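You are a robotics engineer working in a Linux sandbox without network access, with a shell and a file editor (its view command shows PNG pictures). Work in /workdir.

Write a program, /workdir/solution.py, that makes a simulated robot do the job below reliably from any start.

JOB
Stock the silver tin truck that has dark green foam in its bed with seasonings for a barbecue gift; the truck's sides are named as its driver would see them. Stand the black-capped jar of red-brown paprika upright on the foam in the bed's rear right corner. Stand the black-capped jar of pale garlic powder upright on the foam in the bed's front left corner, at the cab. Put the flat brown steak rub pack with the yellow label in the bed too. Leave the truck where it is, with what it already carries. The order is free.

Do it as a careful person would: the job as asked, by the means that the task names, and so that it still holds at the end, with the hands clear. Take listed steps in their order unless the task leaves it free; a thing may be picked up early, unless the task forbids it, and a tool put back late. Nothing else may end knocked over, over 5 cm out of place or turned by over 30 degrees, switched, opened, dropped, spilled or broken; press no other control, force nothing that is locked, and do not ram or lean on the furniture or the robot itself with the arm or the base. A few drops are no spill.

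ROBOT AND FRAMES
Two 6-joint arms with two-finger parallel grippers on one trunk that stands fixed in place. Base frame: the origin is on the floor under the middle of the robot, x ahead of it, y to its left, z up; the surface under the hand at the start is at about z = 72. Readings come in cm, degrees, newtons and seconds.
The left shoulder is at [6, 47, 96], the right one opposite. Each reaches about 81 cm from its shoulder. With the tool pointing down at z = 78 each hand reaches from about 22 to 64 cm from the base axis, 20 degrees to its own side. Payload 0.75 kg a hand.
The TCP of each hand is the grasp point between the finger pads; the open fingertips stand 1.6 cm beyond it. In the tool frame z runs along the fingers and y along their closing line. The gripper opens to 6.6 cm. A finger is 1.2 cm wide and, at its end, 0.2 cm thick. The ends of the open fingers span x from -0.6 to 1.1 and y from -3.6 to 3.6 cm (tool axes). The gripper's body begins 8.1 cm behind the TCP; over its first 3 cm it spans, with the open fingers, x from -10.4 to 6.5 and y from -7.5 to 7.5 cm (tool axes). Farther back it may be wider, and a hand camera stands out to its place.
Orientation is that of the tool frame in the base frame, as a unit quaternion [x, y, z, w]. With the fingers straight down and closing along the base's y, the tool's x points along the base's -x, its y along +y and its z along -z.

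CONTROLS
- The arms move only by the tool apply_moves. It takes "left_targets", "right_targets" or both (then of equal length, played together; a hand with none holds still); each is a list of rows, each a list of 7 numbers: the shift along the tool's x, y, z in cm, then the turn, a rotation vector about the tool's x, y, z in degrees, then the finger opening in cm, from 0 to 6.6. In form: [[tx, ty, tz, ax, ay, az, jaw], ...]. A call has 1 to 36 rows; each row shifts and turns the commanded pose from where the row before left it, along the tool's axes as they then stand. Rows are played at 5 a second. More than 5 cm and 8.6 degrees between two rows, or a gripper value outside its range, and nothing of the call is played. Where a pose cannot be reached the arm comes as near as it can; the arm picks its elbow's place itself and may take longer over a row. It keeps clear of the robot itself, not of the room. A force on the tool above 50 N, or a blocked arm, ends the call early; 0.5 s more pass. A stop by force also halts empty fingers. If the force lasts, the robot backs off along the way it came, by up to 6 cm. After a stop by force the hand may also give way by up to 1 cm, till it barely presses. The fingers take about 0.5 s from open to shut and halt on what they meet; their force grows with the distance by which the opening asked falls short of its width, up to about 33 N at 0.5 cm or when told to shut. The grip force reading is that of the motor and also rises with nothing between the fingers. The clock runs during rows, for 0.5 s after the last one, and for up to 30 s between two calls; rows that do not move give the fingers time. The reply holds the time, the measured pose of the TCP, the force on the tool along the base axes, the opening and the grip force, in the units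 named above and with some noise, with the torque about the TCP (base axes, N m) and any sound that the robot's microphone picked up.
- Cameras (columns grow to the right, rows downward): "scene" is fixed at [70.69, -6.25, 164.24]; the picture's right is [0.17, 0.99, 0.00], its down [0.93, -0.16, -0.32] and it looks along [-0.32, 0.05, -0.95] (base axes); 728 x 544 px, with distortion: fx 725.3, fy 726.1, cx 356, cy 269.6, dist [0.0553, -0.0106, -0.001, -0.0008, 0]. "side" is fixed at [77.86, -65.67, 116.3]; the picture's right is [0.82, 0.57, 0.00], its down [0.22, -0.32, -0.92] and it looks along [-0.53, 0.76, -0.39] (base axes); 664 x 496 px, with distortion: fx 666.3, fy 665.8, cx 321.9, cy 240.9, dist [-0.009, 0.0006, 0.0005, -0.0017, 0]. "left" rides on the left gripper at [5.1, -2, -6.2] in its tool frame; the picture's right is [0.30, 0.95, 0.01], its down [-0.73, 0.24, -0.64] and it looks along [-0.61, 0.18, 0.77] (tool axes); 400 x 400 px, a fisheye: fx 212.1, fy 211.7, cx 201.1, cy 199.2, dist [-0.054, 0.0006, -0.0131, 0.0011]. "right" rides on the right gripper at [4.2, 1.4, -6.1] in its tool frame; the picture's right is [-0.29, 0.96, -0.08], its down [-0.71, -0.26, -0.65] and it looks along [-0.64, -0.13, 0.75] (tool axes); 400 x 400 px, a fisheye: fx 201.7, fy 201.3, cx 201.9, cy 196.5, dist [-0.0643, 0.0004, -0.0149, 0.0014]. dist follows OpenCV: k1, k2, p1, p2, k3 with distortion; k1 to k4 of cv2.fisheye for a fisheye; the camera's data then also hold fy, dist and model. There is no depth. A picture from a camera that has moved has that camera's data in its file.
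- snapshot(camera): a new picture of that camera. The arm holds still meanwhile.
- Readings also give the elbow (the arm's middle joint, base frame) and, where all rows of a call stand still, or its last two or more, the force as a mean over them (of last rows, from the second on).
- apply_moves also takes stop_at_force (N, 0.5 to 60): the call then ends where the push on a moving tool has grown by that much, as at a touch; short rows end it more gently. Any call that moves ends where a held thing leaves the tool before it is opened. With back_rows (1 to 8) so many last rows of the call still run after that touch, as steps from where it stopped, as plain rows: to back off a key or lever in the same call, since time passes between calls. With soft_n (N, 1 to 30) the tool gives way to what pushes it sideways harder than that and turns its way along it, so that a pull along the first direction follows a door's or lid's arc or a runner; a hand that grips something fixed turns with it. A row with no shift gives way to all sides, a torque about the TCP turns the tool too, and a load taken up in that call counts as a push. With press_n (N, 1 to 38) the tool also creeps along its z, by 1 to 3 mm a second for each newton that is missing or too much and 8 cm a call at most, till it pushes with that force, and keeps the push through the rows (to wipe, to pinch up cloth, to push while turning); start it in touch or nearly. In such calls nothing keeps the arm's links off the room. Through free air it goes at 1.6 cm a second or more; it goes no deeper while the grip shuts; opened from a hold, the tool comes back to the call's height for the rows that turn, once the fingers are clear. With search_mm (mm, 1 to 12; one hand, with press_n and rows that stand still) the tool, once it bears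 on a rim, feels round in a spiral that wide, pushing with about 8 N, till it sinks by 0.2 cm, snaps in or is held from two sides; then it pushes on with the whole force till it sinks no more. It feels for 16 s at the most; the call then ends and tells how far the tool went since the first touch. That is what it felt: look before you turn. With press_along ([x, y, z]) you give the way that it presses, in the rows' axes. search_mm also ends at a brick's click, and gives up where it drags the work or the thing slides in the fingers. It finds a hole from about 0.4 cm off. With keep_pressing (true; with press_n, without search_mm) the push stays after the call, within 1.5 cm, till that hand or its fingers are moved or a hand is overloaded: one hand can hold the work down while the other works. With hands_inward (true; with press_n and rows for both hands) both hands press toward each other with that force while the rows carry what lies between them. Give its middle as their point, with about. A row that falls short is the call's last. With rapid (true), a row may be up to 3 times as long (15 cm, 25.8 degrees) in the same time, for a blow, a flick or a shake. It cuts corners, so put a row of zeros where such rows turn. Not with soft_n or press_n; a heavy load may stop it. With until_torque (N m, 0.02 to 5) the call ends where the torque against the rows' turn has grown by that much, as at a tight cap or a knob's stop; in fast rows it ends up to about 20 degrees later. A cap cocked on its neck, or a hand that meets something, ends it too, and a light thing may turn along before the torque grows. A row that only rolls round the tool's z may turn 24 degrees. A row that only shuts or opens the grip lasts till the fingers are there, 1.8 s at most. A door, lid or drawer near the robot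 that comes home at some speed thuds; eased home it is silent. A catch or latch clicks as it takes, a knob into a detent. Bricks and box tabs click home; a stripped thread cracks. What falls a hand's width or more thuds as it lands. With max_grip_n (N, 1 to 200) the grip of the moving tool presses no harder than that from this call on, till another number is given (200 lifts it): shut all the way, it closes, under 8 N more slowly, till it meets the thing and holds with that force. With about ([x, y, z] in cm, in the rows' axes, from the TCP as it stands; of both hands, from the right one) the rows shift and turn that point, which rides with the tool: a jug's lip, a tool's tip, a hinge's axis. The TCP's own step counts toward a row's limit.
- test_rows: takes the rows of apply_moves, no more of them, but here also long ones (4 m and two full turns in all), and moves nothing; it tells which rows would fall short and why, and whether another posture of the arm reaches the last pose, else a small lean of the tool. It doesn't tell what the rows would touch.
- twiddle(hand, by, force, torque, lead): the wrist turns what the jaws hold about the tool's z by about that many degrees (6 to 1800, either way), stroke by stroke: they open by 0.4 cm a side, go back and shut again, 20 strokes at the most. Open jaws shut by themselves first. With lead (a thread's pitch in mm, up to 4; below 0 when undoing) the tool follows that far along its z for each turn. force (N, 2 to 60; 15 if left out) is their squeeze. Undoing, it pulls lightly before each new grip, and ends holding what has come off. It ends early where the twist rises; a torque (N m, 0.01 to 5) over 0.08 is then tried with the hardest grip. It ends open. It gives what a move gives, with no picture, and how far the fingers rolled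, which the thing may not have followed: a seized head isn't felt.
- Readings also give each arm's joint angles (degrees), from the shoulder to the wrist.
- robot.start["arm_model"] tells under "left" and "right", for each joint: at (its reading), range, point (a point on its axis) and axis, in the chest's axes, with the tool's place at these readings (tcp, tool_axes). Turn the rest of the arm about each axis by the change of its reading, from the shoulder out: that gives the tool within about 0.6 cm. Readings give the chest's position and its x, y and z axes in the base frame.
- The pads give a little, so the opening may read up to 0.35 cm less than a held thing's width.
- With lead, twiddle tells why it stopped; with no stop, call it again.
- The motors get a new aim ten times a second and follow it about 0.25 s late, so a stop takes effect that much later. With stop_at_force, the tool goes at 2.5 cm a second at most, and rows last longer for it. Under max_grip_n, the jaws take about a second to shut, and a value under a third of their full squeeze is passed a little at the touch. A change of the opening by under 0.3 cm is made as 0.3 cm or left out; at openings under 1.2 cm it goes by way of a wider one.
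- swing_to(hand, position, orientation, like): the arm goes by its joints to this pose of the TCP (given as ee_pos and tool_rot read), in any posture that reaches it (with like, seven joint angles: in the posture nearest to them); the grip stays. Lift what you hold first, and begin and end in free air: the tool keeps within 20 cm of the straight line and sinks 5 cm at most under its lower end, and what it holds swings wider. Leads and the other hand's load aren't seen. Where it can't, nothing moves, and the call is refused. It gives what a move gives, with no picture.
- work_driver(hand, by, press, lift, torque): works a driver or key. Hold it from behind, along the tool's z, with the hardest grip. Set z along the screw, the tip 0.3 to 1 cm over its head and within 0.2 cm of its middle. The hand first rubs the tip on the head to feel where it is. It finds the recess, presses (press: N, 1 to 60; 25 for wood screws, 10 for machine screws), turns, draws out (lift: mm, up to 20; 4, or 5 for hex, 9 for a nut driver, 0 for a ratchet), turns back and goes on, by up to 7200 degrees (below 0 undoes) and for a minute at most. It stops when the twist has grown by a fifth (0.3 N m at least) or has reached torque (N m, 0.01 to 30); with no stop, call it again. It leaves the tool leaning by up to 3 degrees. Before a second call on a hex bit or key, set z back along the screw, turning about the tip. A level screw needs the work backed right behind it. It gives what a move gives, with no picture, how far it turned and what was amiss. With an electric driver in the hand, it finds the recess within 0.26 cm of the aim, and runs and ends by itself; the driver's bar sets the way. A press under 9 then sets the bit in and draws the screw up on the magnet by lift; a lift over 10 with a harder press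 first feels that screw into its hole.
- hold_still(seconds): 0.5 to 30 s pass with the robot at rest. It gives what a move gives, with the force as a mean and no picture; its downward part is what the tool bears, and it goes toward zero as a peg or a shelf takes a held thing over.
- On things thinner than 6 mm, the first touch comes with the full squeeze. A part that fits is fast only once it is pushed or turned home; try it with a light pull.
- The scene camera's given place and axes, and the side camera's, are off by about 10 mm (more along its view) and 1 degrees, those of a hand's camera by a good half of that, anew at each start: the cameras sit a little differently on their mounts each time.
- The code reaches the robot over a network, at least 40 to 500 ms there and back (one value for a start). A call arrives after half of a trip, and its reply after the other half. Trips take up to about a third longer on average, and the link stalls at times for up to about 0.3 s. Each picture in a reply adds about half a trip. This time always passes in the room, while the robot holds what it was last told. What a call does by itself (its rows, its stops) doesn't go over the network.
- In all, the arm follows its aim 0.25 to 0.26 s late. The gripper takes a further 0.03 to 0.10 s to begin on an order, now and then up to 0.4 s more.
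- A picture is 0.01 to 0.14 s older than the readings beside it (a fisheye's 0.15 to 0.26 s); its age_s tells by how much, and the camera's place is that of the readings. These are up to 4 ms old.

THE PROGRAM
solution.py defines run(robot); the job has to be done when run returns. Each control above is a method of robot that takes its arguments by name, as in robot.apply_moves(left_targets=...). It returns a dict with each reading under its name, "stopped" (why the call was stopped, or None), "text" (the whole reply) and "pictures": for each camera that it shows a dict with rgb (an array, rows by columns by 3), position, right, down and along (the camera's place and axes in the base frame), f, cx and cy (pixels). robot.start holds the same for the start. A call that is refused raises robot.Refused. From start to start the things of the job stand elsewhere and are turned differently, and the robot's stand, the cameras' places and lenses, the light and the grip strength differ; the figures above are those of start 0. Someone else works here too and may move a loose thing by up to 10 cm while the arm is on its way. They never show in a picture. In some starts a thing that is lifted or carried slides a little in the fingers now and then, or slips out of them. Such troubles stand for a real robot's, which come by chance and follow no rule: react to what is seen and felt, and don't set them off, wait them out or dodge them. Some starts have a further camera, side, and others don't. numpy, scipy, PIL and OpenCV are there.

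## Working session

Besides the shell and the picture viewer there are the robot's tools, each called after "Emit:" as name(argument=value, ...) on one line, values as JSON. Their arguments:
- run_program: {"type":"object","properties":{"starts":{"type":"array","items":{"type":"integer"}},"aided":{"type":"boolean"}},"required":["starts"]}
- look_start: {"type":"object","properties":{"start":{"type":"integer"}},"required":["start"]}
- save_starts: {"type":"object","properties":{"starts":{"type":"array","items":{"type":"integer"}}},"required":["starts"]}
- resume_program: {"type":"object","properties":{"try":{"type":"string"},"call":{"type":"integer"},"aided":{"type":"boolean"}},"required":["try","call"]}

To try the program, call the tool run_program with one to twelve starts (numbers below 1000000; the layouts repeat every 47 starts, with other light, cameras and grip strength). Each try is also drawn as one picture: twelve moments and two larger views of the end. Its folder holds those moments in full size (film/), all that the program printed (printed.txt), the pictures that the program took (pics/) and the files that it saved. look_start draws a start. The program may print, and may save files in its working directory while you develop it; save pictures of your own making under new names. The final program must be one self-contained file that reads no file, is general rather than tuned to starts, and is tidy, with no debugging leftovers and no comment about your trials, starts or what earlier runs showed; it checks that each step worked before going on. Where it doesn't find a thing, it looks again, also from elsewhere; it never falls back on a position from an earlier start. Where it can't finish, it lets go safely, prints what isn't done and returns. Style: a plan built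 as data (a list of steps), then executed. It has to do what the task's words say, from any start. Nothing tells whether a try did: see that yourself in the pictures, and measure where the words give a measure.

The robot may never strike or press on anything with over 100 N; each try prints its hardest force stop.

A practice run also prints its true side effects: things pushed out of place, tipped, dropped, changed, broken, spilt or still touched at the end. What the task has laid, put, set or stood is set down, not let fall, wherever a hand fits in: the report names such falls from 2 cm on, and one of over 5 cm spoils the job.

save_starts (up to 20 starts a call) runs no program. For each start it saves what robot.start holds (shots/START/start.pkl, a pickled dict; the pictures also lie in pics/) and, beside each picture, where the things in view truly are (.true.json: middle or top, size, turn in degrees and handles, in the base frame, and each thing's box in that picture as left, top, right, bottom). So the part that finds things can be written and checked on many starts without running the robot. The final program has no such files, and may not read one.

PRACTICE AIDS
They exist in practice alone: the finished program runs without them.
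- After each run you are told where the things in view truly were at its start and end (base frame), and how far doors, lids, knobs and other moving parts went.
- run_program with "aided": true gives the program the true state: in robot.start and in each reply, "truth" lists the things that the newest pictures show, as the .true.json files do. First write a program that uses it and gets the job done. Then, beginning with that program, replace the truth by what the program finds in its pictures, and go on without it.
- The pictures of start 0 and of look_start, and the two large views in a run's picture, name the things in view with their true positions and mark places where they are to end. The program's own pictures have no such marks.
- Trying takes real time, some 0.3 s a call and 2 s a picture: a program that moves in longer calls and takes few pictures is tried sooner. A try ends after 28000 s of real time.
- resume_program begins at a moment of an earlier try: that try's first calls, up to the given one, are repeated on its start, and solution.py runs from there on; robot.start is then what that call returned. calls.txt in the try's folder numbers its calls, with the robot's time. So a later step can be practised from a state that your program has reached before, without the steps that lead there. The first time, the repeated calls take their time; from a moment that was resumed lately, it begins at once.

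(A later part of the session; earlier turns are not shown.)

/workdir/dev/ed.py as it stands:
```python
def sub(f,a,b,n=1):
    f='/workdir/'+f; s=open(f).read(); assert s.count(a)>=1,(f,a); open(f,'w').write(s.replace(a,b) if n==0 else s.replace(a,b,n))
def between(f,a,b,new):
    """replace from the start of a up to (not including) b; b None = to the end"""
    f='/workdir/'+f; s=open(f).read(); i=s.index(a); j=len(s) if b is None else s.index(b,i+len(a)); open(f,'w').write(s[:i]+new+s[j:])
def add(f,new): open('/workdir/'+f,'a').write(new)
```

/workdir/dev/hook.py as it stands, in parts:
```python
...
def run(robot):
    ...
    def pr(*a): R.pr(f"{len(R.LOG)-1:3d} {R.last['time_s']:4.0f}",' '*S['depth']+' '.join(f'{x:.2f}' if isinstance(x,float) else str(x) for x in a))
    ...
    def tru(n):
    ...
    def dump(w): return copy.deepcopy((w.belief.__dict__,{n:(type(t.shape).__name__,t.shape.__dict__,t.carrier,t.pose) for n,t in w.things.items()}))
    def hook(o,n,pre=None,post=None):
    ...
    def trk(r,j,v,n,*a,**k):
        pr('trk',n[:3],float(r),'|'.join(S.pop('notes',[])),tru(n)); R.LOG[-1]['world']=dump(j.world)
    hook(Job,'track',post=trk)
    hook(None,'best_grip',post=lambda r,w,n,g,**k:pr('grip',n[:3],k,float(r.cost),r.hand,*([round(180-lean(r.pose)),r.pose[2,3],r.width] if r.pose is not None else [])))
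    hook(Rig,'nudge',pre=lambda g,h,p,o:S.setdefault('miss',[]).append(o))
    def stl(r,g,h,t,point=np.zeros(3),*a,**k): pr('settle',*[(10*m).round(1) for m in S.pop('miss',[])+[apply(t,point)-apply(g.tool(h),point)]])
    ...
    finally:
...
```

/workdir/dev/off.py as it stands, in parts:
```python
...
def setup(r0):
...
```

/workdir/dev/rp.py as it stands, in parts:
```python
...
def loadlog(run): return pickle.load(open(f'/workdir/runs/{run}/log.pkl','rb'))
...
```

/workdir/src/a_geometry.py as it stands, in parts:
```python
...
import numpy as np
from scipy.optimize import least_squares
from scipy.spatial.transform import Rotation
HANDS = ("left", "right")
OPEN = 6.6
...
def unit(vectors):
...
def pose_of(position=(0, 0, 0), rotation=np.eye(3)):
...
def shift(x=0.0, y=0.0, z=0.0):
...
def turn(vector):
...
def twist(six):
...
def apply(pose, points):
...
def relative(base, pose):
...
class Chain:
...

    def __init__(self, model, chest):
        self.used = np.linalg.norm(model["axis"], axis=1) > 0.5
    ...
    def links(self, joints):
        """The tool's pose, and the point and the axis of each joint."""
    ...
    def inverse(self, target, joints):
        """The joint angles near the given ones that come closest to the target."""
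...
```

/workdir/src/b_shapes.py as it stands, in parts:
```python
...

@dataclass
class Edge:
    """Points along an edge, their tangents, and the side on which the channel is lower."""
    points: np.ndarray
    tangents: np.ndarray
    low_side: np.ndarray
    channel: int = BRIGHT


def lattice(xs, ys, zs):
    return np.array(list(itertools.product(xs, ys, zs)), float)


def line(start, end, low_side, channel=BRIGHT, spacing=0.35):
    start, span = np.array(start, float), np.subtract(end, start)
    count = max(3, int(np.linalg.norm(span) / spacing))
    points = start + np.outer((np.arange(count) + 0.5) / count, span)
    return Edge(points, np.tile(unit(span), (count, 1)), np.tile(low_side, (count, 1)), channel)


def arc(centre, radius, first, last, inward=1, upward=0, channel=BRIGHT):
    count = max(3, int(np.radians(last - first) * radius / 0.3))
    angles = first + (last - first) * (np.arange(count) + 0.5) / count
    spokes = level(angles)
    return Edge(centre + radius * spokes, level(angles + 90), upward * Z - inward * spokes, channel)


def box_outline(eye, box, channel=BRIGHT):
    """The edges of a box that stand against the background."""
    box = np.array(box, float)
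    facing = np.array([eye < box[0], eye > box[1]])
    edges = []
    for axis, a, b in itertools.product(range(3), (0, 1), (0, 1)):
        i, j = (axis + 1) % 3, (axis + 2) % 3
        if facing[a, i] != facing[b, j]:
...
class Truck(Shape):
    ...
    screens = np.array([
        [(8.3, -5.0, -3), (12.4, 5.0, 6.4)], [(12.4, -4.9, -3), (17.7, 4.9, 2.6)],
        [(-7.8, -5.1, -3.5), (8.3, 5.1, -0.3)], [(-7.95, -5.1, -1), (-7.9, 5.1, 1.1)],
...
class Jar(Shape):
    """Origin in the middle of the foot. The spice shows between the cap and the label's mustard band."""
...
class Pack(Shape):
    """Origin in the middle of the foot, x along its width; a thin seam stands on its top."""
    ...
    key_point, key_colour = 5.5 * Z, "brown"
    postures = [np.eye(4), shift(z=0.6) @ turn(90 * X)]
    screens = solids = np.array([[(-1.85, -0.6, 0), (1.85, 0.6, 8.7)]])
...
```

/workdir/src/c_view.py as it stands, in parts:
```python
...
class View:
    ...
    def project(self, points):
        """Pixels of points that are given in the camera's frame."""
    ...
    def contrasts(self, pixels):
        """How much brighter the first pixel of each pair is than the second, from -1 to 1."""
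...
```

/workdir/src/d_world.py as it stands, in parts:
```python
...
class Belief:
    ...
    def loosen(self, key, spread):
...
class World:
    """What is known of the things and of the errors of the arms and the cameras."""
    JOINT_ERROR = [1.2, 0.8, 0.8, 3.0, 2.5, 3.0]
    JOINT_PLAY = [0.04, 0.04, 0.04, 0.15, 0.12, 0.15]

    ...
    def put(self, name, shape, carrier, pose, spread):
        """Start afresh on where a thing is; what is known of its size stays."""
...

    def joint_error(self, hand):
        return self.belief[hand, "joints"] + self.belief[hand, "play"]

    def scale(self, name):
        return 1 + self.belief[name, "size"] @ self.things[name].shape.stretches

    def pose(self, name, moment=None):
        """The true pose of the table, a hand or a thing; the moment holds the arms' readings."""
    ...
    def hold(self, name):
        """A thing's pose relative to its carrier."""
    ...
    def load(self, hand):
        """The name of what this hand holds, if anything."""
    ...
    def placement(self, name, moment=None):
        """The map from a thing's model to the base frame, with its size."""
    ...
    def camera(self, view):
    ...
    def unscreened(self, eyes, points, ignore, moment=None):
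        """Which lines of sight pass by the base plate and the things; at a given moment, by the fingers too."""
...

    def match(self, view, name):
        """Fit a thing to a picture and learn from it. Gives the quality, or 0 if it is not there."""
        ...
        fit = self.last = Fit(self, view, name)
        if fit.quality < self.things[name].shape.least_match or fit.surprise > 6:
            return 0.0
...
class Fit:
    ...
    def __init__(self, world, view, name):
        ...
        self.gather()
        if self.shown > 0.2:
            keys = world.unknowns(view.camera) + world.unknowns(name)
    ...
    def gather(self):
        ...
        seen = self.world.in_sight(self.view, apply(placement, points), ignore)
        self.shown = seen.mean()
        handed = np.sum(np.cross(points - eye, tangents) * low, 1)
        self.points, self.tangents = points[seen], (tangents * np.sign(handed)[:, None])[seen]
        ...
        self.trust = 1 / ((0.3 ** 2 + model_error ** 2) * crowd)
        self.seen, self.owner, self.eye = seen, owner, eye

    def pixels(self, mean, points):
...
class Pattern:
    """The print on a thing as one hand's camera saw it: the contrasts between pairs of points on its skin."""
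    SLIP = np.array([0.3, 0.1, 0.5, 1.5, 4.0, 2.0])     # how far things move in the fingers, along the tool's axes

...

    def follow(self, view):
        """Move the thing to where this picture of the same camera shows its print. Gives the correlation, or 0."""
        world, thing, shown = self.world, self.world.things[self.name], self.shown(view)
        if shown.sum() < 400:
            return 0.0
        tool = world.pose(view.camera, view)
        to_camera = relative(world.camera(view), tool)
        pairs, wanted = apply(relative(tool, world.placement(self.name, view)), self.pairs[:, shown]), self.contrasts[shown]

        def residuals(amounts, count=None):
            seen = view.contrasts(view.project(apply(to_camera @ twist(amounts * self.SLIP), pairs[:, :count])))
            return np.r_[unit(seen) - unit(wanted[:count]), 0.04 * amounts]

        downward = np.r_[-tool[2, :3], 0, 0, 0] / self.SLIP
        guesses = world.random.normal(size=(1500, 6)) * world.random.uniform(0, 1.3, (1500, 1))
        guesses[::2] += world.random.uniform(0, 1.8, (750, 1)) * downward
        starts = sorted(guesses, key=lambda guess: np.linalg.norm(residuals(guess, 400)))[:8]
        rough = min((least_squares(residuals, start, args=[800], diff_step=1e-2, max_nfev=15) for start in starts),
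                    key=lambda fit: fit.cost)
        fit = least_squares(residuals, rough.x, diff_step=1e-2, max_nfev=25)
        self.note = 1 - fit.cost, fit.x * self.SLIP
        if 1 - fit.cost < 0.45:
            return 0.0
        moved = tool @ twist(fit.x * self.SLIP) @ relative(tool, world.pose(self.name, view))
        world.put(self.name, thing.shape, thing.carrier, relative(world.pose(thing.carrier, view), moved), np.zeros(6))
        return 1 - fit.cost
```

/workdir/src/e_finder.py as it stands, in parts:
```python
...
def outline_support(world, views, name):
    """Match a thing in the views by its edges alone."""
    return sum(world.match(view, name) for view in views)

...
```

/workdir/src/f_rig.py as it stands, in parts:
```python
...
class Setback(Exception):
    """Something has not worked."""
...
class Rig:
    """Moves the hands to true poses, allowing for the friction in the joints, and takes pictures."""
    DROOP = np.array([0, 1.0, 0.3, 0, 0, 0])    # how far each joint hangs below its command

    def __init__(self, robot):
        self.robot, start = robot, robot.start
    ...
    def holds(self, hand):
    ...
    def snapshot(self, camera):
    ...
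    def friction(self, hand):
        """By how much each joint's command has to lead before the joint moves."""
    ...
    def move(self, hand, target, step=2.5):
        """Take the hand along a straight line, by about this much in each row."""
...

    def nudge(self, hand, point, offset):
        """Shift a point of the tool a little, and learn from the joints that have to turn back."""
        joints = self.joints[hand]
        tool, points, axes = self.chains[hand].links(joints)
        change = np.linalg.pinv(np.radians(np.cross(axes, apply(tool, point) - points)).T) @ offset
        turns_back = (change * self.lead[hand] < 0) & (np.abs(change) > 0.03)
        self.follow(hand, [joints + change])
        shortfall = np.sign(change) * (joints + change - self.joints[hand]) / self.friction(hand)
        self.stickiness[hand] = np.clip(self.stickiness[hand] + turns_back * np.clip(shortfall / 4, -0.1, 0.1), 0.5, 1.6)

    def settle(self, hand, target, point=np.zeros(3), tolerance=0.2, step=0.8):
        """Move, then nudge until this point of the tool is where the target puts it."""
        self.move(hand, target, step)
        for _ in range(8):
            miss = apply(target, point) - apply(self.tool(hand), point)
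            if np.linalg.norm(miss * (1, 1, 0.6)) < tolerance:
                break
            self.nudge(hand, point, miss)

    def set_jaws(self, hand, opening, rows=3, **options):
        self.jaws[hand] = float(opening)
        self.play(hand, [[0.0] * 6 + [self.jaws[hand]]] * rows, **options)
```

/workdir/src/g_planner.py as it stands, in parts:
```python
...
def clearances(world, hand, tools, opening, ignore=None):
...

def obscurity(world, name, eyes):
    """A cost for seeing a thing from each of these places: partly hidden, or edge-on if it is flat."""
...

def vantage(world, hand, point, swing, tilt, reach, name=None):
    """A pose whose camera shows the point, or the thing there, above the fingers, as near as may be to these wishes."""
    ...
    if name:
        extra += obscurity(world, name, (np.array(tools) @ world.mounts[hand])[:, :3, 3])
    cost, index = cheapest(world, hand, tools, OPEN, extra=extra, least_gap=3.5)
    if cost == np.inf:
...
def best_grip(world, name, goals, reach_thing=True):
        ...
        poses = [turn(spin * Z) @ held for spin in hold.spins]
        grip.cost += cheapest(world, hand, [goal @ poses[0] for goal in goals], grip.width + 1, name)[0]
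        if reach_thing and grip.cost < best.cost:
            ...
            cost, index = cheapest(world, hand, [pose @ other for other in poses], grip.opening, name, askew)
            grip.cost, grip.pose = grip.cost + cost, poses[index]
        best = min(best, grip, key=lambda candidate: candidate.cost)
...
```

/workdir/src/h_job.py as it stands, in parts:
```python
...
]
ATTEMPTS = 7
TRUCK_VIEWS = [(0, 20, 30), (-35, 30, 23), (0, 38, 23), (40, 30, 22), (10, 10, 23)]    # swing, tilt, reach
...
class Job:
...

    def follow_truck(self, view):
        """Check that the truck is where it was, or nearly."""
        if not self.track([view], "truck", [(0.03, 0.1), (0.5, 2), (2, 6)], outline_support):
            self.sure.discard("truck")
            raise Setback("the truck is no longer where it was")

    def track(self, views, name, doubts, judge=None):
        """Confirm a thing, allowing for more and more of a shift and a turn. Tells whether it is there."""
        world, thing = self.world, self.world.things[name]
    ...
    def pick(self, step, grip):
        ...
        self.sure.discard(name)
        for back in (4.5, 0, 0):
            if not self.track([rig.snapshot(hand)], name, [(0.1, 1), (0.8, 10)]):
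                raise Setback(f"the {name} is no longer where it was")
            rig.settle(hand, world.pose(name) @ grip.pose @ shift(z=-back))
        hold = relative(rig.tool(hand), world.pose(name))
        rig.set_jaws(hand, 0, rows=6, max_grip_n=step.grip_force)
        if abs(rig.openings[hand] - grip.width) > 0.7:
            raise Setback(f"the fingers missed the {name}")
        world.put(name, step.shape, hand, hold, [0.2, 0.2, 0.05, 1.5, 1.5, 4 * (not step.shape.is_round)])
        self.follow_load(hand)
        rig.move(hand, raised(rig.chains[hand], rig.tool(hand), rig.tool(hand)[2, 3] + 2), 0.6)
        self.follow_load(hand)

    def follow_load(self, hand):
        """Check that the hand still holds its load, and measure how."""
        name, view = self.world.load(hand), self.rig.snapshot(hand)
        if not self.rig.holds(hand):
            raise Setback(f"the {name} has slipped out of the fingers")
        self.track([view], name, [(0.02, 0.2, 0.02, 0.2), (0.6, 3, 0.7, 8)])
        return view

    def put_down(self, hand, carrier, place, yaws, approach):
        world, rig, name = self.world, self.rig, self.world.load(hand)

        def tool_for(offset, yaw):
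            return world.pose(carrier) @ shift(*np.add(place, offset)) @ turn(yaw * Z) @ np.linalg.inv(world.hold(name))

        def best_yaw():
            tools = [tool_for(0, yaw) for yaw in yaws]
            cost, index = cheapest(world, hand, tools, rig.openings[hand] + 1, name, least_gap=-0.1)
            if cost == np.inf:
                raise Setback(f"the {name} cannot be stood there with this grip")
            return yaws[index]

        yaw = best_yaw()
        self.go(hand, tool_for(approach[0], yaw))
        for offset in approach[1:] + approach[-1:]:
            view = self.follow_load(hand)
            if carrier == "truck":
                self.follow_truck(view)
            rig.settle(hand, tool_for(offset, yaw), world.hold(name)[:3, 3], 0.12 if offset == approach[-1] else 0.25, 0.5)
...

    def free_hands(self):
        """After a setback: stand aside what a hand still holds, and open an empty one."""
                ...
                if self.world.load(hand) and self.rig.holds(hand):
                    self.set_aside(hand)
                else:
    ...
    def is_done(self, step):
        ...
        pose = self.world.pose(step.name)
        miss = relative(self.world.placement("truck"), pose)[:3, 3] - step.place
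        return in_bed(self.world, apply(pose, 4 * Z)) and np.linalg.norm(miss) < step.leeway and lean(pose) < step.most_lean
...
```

View /workdir/view/a.png

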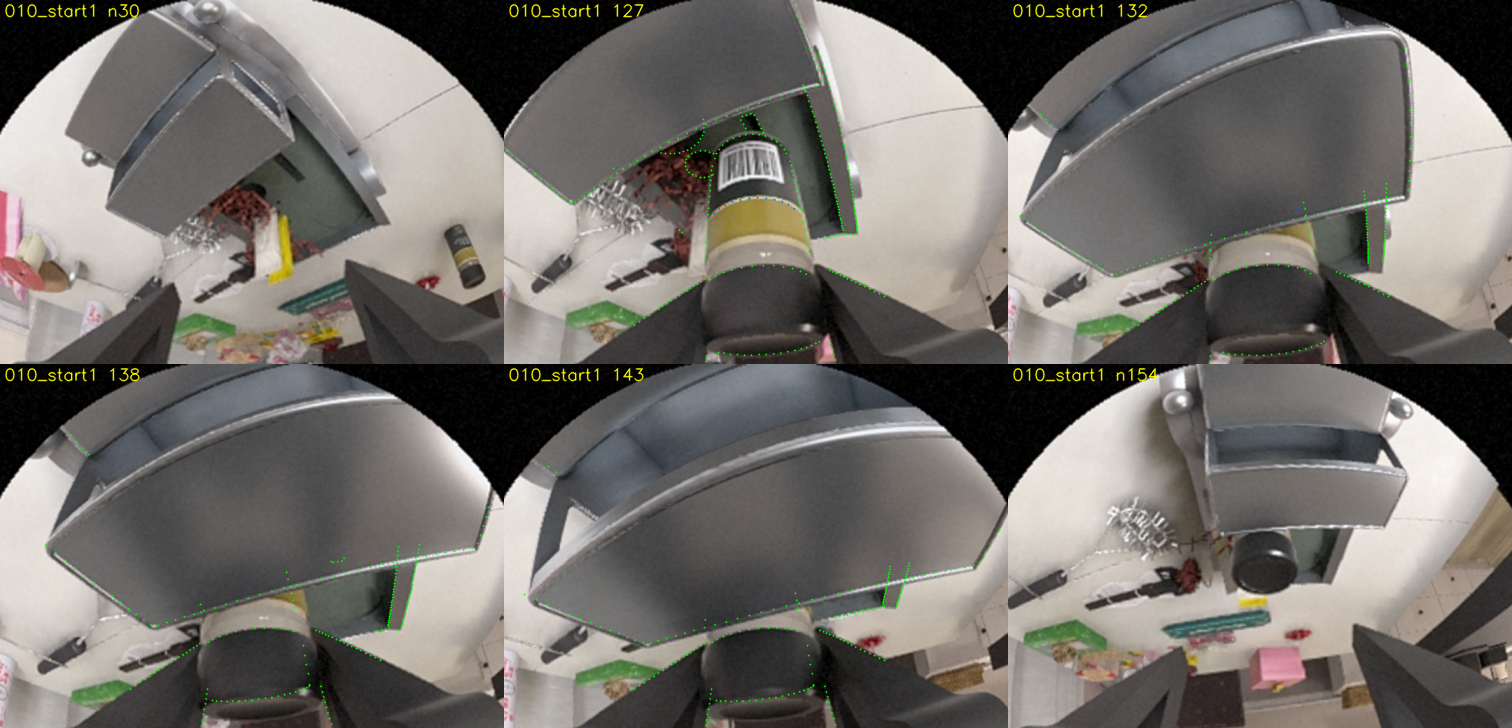

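```bash
cd /workdir/dev; cat > hy.py <<'E'
from rp import *
def series(run):
    L=loadlog(run); r0=L[0]['r']; w=setup(r0); out=[]
    P=lambda r,h:pose_of(r[h+'_ee_pos'],Rotation.from_quat(r[h+'_tool_rot']).as_matrix())
    C={h:P(r0,h) for h in HANDS}
    for i,e in enumerate(L):
        if e['kind']!='go': continue
        h=[k for k in e['k'] if 'targets' in k][0][:-8]; r=e['r']; ch=w.chains[h]
        for row in e['k'][h+'_targets']: C[h]=C[h]@twist(np.array(row[:6]))
        q=ch.inverse(P(r,h),np.array(r[h+'_joint angles'])[ch.used]); c=ch.inverse(C[h],q)
        tool,pts,ax=ch.links(q); F=np.array(r[h+'_contact_force']); M=np.array(r[h+'_ft_torque'])
        tq=np.cross(ax,tool[:3,3]-pts)@F/100+ax@M
        out.append((i,h,q,c,tq,r['time_s']))
        if r['stopped']: C[h]=P(r,h)
    return out
if __name__=='__main__':
    S=series(sys.argv[1]); a,b=map(int,sys.argv[2:4]); last={}
    for i,h,q,c,tq,t in S:
        if a<=i<=b and h in last: print(i,h[0],'dc',(c-last[h][1])[[0,1,2,4]],'dq',(q-last[h][0])[[0,1,2,4]],'lag',(c-q)[[0,1,2,4]],'tq',tq[[0,1,2,4]])
        last[h]=(q,c)
E
(python3 hy.py 010_start0 366 387; python3 hy.py 010_start3 183 208) | sed -E 's/ +/ /g; s/\[ /[/g; s/([^0-9])0\./\1./g'
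```

```text
366 r dc [.3 -9.6 -4.66 12.68] dq [.43 -9.77 -3.99 11.95] lag [-.21 -2.04 .24 -.48] tq [.34 3.25 1.85 -.49]
367 r dc [-28.46 29.57 -49.09 -5.24] dq [-28.45 28.17 -50.61 -4.25] lag [-.22 -.64 1.76 -1.48] tq [-.93 3.59 6.98 5.63]
368 r dc [-.06 .62 5.57 -5.58] dq [-.06 .43 5.02 -5.43] lag [-.22 -.45 2.32 -1.63] tq [.77 -2.98 -2.17 -.64]
370 r dc [.32 1.93 2.56 -4.55] dq [-.01 1.64 3.45 -5.17] lag [.11 -.16 1.43 -1. ] tq [-.41 -3.25 -2.84 -1.13]
371 r dc [.16 -2.71 -.15 .47] dq [.22 -.08 .14 .21] lag [.05 -2.79 1.15 -.74] tq [-.34 3.58 .44 -1.21]
372 r dc [. -.18 -.22 -.35] dq [-.01 .07 -.42 .36] lag [.06 -3.04 1.34 -1.45] tq [.09 4.65 2.05 .11]
373 r dc [-.41 -.07 -.2 -.16] dq [-.24 -.34 . -.6 ] lag [-.11 -2.77 1.14 -1.01] tq [.34 2.21 -1.83 -2.45]
374 r dc [-. 2.76 1.08 .51] dq [.02 -.02 .86 .07] lag [-.13 .01 1.36 -.57] tq [.33 -2.84 -2.1 -.8 ]
375 r dc [.31 -2.74 -.37 -.69] dq [.07 -.05 -.19 .08] lag [.12 -2.69 1.18 -1.35] tq [-.09 3.57 1.15 -.4 ]
376 r dc [.09 2.63 -.17 -.35] dq [.08 .17 -.25 -.55] lag [.13 -.23 1.27 -1.14] tq [-.47 1.46 4.88 3.86]
378 r dc [-1.82 10.02 -21.42 18.52] dq [-1.46 10.89 -22.77 18.97] lag [-.23 -1.1 2.62 -1.59] tq [-.23 3.53 5.98 5.79]
379 r dc [.35 -2.89 -.12 -.83] dq [.08 .25 -1.53 .09] lag [.04 -4.24 4.02 -2.51] tq [-.81 4.85 2.93 .78]
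380 r dc [-.37 3.34 .01 1.17] dq [-.06 1.12 -1.18 1.46] lag [-.27 -2.03 5.21 -2.79] tq [.34 -1.64 .63 2. ]
381 r dc [-.05 -2.28 -2.13 -.47] dq [-.18 .1 -2.95 .26] lag [-.14 -4.41 6.04 -3.53] tq [.85 1.42 .19 -.69]
382 r dc [.3 3.76 .46 2.49] dq [.02 1.53 -.43 2.36] lag [.14 -2.18 6.93 -3.4 ] tq [-.41 -5.51 -3.63 -1.46]
383 r dc [.06 -2.49 -2.94 -1.21] dq [.15 .36 -4.38 .21] lag [.05 -5.03 8.37 -4.81] tq [-.48 2.68 2.26 1.59]
384 r dc [-.4 3.38 2.63 2.54] dq [.04 -1.1 6.29 -.29] lag [-.39 -.56 4.71 -1.98] tq [.98 -11.54 -8.45 -4.16]
385 r dc [-.17 -5.64 .23 -3.57] dq [-.21 -.72 -2.46 -1.2 ] lag [-.35 -5.48 7.4 -4.35] tq [.61 4.82 3.26 1.37]
386 r dc [.56 3.68 -.21 1.29] dq [.09 -.74 4.85 -1.64] lag [.12 -1.06 2.35 -1.42] tq [-.51 3.14 4.58 4.29]
387 r dc [.07 -5.47 3.99 -6.26] dq [.08 -2.81 2.16 -5.04] lag [.11 -3.72 4.18 -2.64] tq [-.54 -.59 -2.76 -3.25]
183 r dc [-9.79 19.36 -29.99 6.14] dq [-9.31 16.98 -29.59 5.79] lag [-.4 .37 -.58 .35] tq [1.72 2.63 7.06 4.81]
184 r dc [.39 2.2 2.78 -3.86] dq [-.03 2.69 .92 -2.43] lag [.01 -.13 1.28 -1.08] tq [.32 -1.4 -.03 .74]
186 r dc [-.57 1.34 4.11 -5.08] dq [-.31 .9 4.99 -5.67] lag [-.24 .32 .4 -.48] tq [-.67 -4.01 -4.18 -1.57]
187 r dc [.35 -2.69 -.91 -.05] dq [.1 -.08 -.11 -.3 ] lag [.01 -2.3 -.4 -.23] tq [-.19 5.93 4.18 1.17]
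189 r dc [-2.85 -.1 -.23 1.57] dq [-2.61 -.04 -.52 1.28] lag [-.24 -2.35 -.11 .06] tq [.43 4.41 1.51 -.51]
190 r dc [.3 .01 .98 .24] dq [. -.14 .23 .5 ] lag [.06 -2.2 .63 -.2 ] tq [-1.89 .55 -5.5 -4.71]
192 r dc [-1. 5.73 -7.44 4.72] dq [-.81 3.51 -7.27 5.2 ] lag [-.13 .02 .47 -.68] tq [1.6 2.26 6.72 4.71]
194 r dc [-.83 2.26 -3.67 1.7 ] dq [-.62 2.11 -3.21 1.33] lag [-.34 .17 .01 -.3 ] tq [2.79 3.27 7.6 5.35]
195 r dc [-.05 -2.73 -.07 -.01] dq [-.2 -.02 -1.01 .77] lag [-.19 -2.55 .95 -1.08] tq [-.08 4.55 2.63 .49]
196 r dc [.45 3. .46 .03] dq [.2 .35 .27 -.29] lag [.06 .1 1.14 -.76] tq [-1.25 -4.19 -3.69 -1.44]
197 r dc [-.45 -2.69 .06 .15] dq [.03 -.17 .48 -.29] lag [-.43 -2.41 .71 -.32] tq [-.65 2.11 -2.1 -3. ]
198 r dc [-.08 -.28 -.15 -. ] dq [-.04 -.14 .03 .05] lag [-.47 -2.55 .53 -.38] tq [-.28 2.91 -.79 -1.87]
199 r dc [-.04 -.15 -.12 -.69] dq [-.12 -.3 -.08 -.66] lag [-.39 -2.4 .49 -.42] tq [-.97 .54 -4.63 -4.13]
200 r dc [.6 .03 1.12 .32] dq [.29 -.19 1.32 -.03] lag [-.09 -2.18 .28 -.07] tq [-.24 2.46 -1.09 -2.21]
201 r dc [-.36 -.29 -.35 -1.24] dq [-.18 . -.06 -.85] lag [-.27 -2.47 -.01 -.47] tq [.47 4.27 1.21 -.36]
202 r dc [.37 -.3 -. .18] dq [.13 -.34 .06 -.14] lag [-.03 -2.43 -.07 -.14] tq [-.82 4.74 1.58 -.55]
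204 r dc [. 2.96 -.49 .32] dq [-. .8 -1.1 .64] lag [-.02 -.27 .54 -.47] tq [1.87 3.45 7.36 4.98]
205 r dc [-.27 -2.4 1.08 .23] dq [.01 -.09 .73 .07] lag [-.3 -2.58 .89 -.31] tq [-1.71 -.15 -6.21 -5.39]
206 r dc [-. -.33 -.28 -1. ] dq [-.1 -.07 -.14 -.44] lag [-.2 -2.84 .75 -.87] tq [-.35 2.51 -.45 -1.23]
207 r dc [-. -.3 .01 .16] dq [-.01 -.26 .08 -.04] lag [-.2 -2.88 .68 -.67] tq [.39 4.34 .76 -1.13]
208 r dc [.34 4.08 1.13 -1.63] dq [.32 .33 1.14 -2.22] lag [-.17 .87 .68 -.08] tq [1.11 -2.97 1.39 2.29]
```

```bash
cd /workdir/dev; python3 - <<'E'
from ed import *
# world
sub('src/d_world.py','if self.shown > 0.2:','if len(self.points) >= 20:')
sub('src/d_world.py','        self.shown = seen.mean()\n','')
sub('src/d_world.py','        self.seen, self.owner, self.eye = seen, owner, eye\n','')
sub('src/d_world.py','def match(self, view, name):','def match(self, view, name, leniency=0.0):')
sub('src/d_world.py','shape.least_match or','shape.least_match - leniency or')
sub('src/d_world.py','''    def joint_error(self''','''    def hand_over(self, name, carrier, moment, pose=None):
        """From now on the thing, where it is or at this pose, moves with this carrier."""
        pose = self.pose(name, moment) if pose is None else pose
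        self.put(name, self.things[name].shape, carrier, relative(self.pose(carrier, moment), pose), np.zeros(6))

    def joint_error(self''')
between('src/d_world.py','    SLIP = np.array','    def __init__','''    SLIP = np.array([0.3, 0.1, 0.5, 1.5, 4.0, 2.0])     # how a held thing may move, in the tool's frame
    TIP = np.array([0.15, 0.15, 0.15, 3.0, 3.0, 3.0])   # and a standing one, in its own

''')
between('src/d_world.py','    def follow(self, view):',None,'''    def follow(self, view):
        """Move the thing to where this picture of the same camera shows its print. Tells whether it does."""
        world, carrier, shown = self.world, self.world.things[self.name].carrier, self.shown(view)
        self.note = 0.0, shown.sum()
        if shown.sum() < 400:
            return False
        pose = world.pose(self.name, view)
        frame, spread = (world.pose(carrier, view), self.SLIP) if carrier in HANDS else (pose, self.TIP)
        to_camera = relative(world.camera(view), frame)
        pairs = apply(relative(frame, world.placement(self.name, view)), self.pairs[:, shown])
        wanted = self.contrasts[shown]

        def residuals(amounts, count=None):
            seen = view.contrasts(view.project(apply(to_camera @ twist(amounts * spread), pairs[:, :count])))
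            return np.r_[unit(seen) - unit(wanted[:count]), 0.05 * amounts]

        def polish(start, count=None):
            return least_squares(residuals, start, lambda at, _: approx_fprime(at, residuals, 0.02, count),
                                 args=[count], max_nfev=20)

        guesses = world.random.normal(size=(1500, 6)) * np.linspace(0, 1.5, 1500)[:, None]
        guesses[1::2, :3] -= world.random.uniform(0, 3.5, (750, 1)) * frame[2, :3] * spread[2] / spread[:3]
        starts = sorted(guesses, key=lambda guess: np.linalg.norm(residuals(guess, 400)))[:8]
        fit = polish(min((polish(start, 800) for start in starts), key=lambda rough: rough.cost).x)
        self.note = 1 - fit.cost, fit.x * spread
        if found := 1 - fit.cost > 0.45:
            world.hand_over(self.name, carrier, view, frame @ twist(fit.x * spread) @ relative(frame, pose))
        return found
''')
sub('src/a_geometry.py','import least_squares','import approx_fprime, least_squares, lsq_linear')
sub('src/e_finder.py','world.match(view, name) for view','world.match(view, name, 0.08) for view')
# shapes
sub('src/b_shapes.py','shift(z=0.6) @ turn(90 * X)]','shift(z=0.58) @ turn(90 * X), shift(z=1.78) @ turn(90 * Y)]')
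sub('src/b_shapes.py','[(8.3, -5.0, -3), (12.4, 5.0, 6.4)]','[(8.15, -5.2, -3), (12.7, 5.2, 6.65)]')
# planner
between('src/g_planner.py','def obscurity','def vantage','''def obscurity(world, name, poses, cameras):
    """A cost for each camera pose, by how much of the thing at the matching pose is hidden from it."""
    axis = [np.reshape(poses, (-1, 4, 4))[:, :3] @ (0, 0, height, 1) for height in (0.6, 2.5, 4.5, 7)]
    return sum(~world.unscreened(cameras[:, :3, 3], points, [name]) for points in axis)


''')
sub('src/g_planner.py','''        extra += obscurity(world, name, (np.array(tools) @ world.mounts[hand])[:, :3, 3])
''','''        pose, cameras = world.pose(name), np.array(tools) @ world.mounts[hand]
        edge_on = np.maximum(0.45 - np.abs(unit(cameras[:, :3, 3] - point) @ pose[:3, 1]), 0)
        extra += 1.5 * obscurity(world, name, pose, cameras) + 8 * edge_on * (not world.things[name].shape.is_round)
''')
sub('src/g_planner.py','''@dataclass
class Grip:''','''def cheapest_hold(world, hand, name, poses, grips, opening, least_gap=0.15):
    """The cost and the index of the best pair of a pose of the thing and a pose of the hand in the thing's frame."""
    tools = np.array(poses) @ np.array(grips)
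    extra = 20 * np.abs(tools[:, 2, 1]) + obscurity(world, name, poses, tools @ world.mounts[hand])
    return cheapest(world, hand, tools, opening, name, extra, least_gap)


@dataclass
class Grip:''')
between('src/g_planner.py','        grip.cost += cheapest(','            grip.cost, grip.pose','''        grip.cost += cheapest_hold(world, hand, name, goals, poses[0], grip.width + 0.3, 0.05)[0]
        if reach_thing and grip.cost < best.cost:
            cost, index = cheapest_hold(world, hand, name, pose, poses, grip.opening)
''')
# rig
between('src/f_rig.py','    def nudge','    def set_jaws','''    def nudge(self, hand, point, offset):
        """Shift a point of the tool a little; shoulder and elbow, which stick most, turn back only if need be."""
        joints, way = self.joints[hand], np.sign(self.lead[hand])
        tool, points, axes = self.chains[hand].links(joints)
        rates = np.radians(np.cross(axes, apply(tool, point) - points)) * self.WEIGHTS
        system = np.vstack([rates.T, 0.1 * np.eye(6)]), np.r_[offset * self.WEIGHTS, np.zeros(6)]
        for one_way in ((0, 1, 1, 0, 0, 0), (0, 1, 0, 0, 0, 0), 0):
            bounds = np.where(way * one_way > 0, 0, -np.inf), np.where(way * one_way < 0, 0, np.inf)
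            change = lsq_linear(*system, bounds).x
            if np.linalg.norm(system[0] @ change - system[1]) < 0.13:
                break
        turns_back = (change * way < 0) & (np.abs(change) > 0.03)
        self.follow(hand, [joints + change])
        shortfall = np.sign(change) * (joints + change - self.joints[hand]) / self.friction(hand)
        self.stickiness[hand] = np.clip(self.stickiness[hand] + turns_back * np.clip(shortfall / 4, -0.06, 0.06), 0.5, 1.6)

    def settle(self, hand, target, point=np.zeros(3), tolerance=0.2, step=0.8):
        """Move, then nudge until this point of the tool is where the target puts it."""
        self.move(hand, target, step)
        for _ in range(8):
            miss = apply(target, point) - apply(self.tool(hand), point)
            if np.linalg.norm(miss[:2]) < tolerance and abs(miss[2]) < max(tolerance, 0.3):
                break
            self.nudge(hand, point, miss)

''')
sub('src/f_rig.py','''below its command
''','''below its command
    WEIGHTS = np.array([1, 1, 0.45])            # a miss in height matters less than one to the side
''')
# job
between('src/h_job.py','@dataclass\nclass Step','ATTEMPTS','''@dataclass
class Site:
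    """A place for a thing's foot, in the frame of the truck or the table."""
    carrier: str
    place: tuple
    yaws: tuple = tuple(range(0, 360, 6))   # how the thing may be turned there
    approach: tuple = ((0, 0, 4),)          # where the foot passes on its way, relative to the place
    precision: float = 0.3


@dataclass
class Step:
    """Stand a thing on a site."""
    name: str
    shape: Shape
    site: Site
    grip_force: float
    leeway: float       # how far from the place it may end
    most_lean: float


# The jars go into the hollows in the foam. The garlic jar comes in low and from the side,
# so that it eases the paper shreds next to its hollow aside instead of landing on them.
PLAN = [
    Step("garlic jar", Jar(red=False),
         Site("truck", (5.8, 2.65, -0.47), precision=0.11,
              approach=((-2.2, -4.0, 4), (-1.8, -4.0, 1.3), (-0.2, -2.6, 0.95), (-0.1, -1.2, 0.9), (0, 0.1, 0.9))),
         grip_force=25, leeway=1.5, most_lean=4.5),
    Step("paprika jar", Jar(red=True), Site("truck", (-5.25, -2.42, -0.3), precision=0.2),
         grip_force=25, leeway=1.5, most_lean=6),
    Step("steak rub pack", Pack(), Site("truck", (2.4, -2.3, 0), yaws=(*range(60, 121, 10), *range(240, 301, 10))),
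         grip_force=12, leeway=12, most_lean=180),
]
''')
sub('src/h_job.py','''is known
''','''is known
        self.pattern = None     # of the thing that was picked last
''')
between('src/h_job.py','    def follow_truck','    def track','''    def follow_truck(self, view):
        """Check that the truck is where it was, or nearly: it rolls at the lightest touch."""
        self.world.belief.loosen(("truck", "pose"), [0.12, 0, 0, 0, 0, 0])
        if not self.track([view], "truck", [(0.03, 0.1), (0.5, 2), (2, 6)], outline_support):
            self.sure.discard("truck")
            raise Setback("the truck is no longer where it was")

''')
between('src/h_job.py','        for back in (4.5, 0, 0):','    def free_hands','''        for back in (4.5, 0, 0):
            view = rig.snapshot(hand)
            if not self.track([view], name, [(0.1, 1), (0.8, 10)], outline_support):
                raise Setback(f"the {name} is no longer where it was")
            self.pattern = Pattern(world, view, name)
            rig.settle(hand, world.pose(name) @ grip.pose @ shift(z=-back))
        world.hand_over(name, hand, rig)
        rig.set_jaws(hand, 0, rows=6, max_grip_n=step.grip_force)
        if abs(rig.openings[hand] - grip.width) > 0.7:
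            self.let_go(hand)
            raise Setback(f"the fingers missed the {name}")
        rig.move(hand, raised(rig.chains[hand], rig.tool(hand), rig.tool(hand)[2, 3] + 2), 0.6)
        self.watch(hand)

    def watch(self, hand, carrier="table"):
        """Check that the hand still holds its load. Gives the load's pose relative to the truck or the table."""
        name, view = self.world.load(hand), self.rig.snapshot(hand)
        if not self.rig.holds(hand):
            raise Setback(f"the {name} has slipped out of the fingers")
        if carrier == "truck":
            self.follow_truck(view)
        if not self.pattern.follow(view):
            self.track([view], name, [(0.02, 0.2, 0.02, 0.2), (0.6, 3, 0.7, 8)])
        return relative(self.world.pose(carrier), self.world.pose(name, view))

    def put_down(self, hand, site):
        world, rig, name = self.world, self.rig, self.world.load(hand)
        cost, index = cheapest_hold(world, hand, name, self.poses_on(site), np.linalg.inv(world.hold(name)),
                                    rig.openings[hand] + 0.3, -0.15)
        if cost == np.inf:
            raise Setback(f"the {name} cannot be stood there with this grip")

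        def tool_for(offset):
            offset = world.pose(site.carrier)[:3, :3] @ offset
            return shift(*offset) @ self.poses_on(site)[index] @ np.linalg.inv(world.hold(name))

        def bring_to(offset, tolerance):
            self.watch(hand, site.carrier)
            rig.settle(hand, tool_for(offset), world.hold(name)[:3, 3], tolerance, 0.5)

        self.go(hand, tool_for(site.approach[0]))
        for offset in site.approach[1:]:
            bring_to(offset, 0.25)
        depth = -site.place[2]
        for _ in range(5):
            bring_to((depth + 1.4) * Z, 0.4)
            bring_to((depth + 0.45) * Z, site.precision)
            rig.move(hand, tool_for(-0.3 * Z), 0.25)
            shortfall = self.watch(hand, site.carrier)[2, 3] + depth
            if shortfall < 0.24:
                break
        if shortfall > 0.9 and site.carrier == "truck":
            raise Setback(f"something keeps the {name} off the foam")
        self.let_go(hand, site.carrier)
        view = rig.snapshot(hand)
        if site.carrier == "truck":
            self.follow_truck(view)
        if not self.pattern.follow(view):
            raise Setback(f"the {name} did not stay where it was put")
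        self.sure.add(name)

    def let_go(self, hand, carrier="table"):
        """Open the fingers as far as there is room, and draw them back."""
        world, rig, name = self.world, self.rig, self.world.load(hand)
        if name:
            world.hand_over(name, carrier, rig)
        openings = np.minimum(OPEN, rig.openings[hand] + np.array([2.4, 1.7, 1.1]))
        roomy = [opening for opening in openings if clearances(world, hand, [rig.tool(hand)], opening, name)[0] > 0]
        rig.set_jaws(hand, max(roomy, default=openings[-1]))
        back = rig.tool(hand) @ shift(z=-4.5)
        rig.move(hand, raised(rig.chains[hand], back, back[2, 3]), 0.6)
        rig.set_jaws(hand, OPEN, rows=1)

    def poses_on(self, site):
        foot = self.world.pose(site.carrier) @ shift(*site.place * self.world.scale(site.carrier))
        return [foot @ turn(yaw * Z) for yaw in site.yaws]

    def bare_site(self, name):
        return Site("table", bare_spot(self.world, self.views, name) * (1, 1, 0), tuple(range(0, 360, 15)), precision=0.6)

    def stock(self, step):
        """Take a thing to its site, or else stand it where it can be taken better."""
        world, name, site = self.world, step.name, step.site
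        grip = best_grip(world, name, self.poses_on(site))
        if grip.cost >= best_grip(world, name, self.poses_on(site), reach_thing=False).cost + 3.5:
            site = self.bare_site(name)
            grip = best_grip(world, name, self.poses_on(site))
        if grip.cost == np.inf:
            self.sure.discard(name)
            raise Setback(f"no hand can take the {name}")
        self.pick(step, grip)
        self.put_down(grip.hand, site)

''')
sub('src/h_job.py','self.set_aside(hand)','self.put_down(hand, self.bare_site(self.world.load(hand)))')
sub('src/h_job.py','- step.place','- step.site.place')
sub('src/d_world.py','''    def scale(self, name):
''','''    def scale(self, name):
        if name == "table":
            return np.ones(3)
''')
# hook
sub('dev/hook.py',"    hook(Job,'track',post=trk)","""    hook(Job,'track',post=trk)
    def fol(r,p,v): pr('pat',p.name[:3],float(p.note[0]),np.round(p.note[1],1) if np.abs(p.note[1]/p.SLIP).max()>.4 else '',S.pop('tq',''),tru(p.name)); R.LOG[-1]['world']=dump(p.world)
    hook(Pattern,'follow',post=fol)""")
sub('dev/hook.py',"        pr('trk',n[:3]","        if n=='truck' and r>.7: S['tq']='T'+S.pop('notes')[0]; return\n        pr('trk',n[:3]")
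E
cd ..; python3 dev/build.py rec.py hook.py && python3 -c "import solution"
```

```text
(no output)
```

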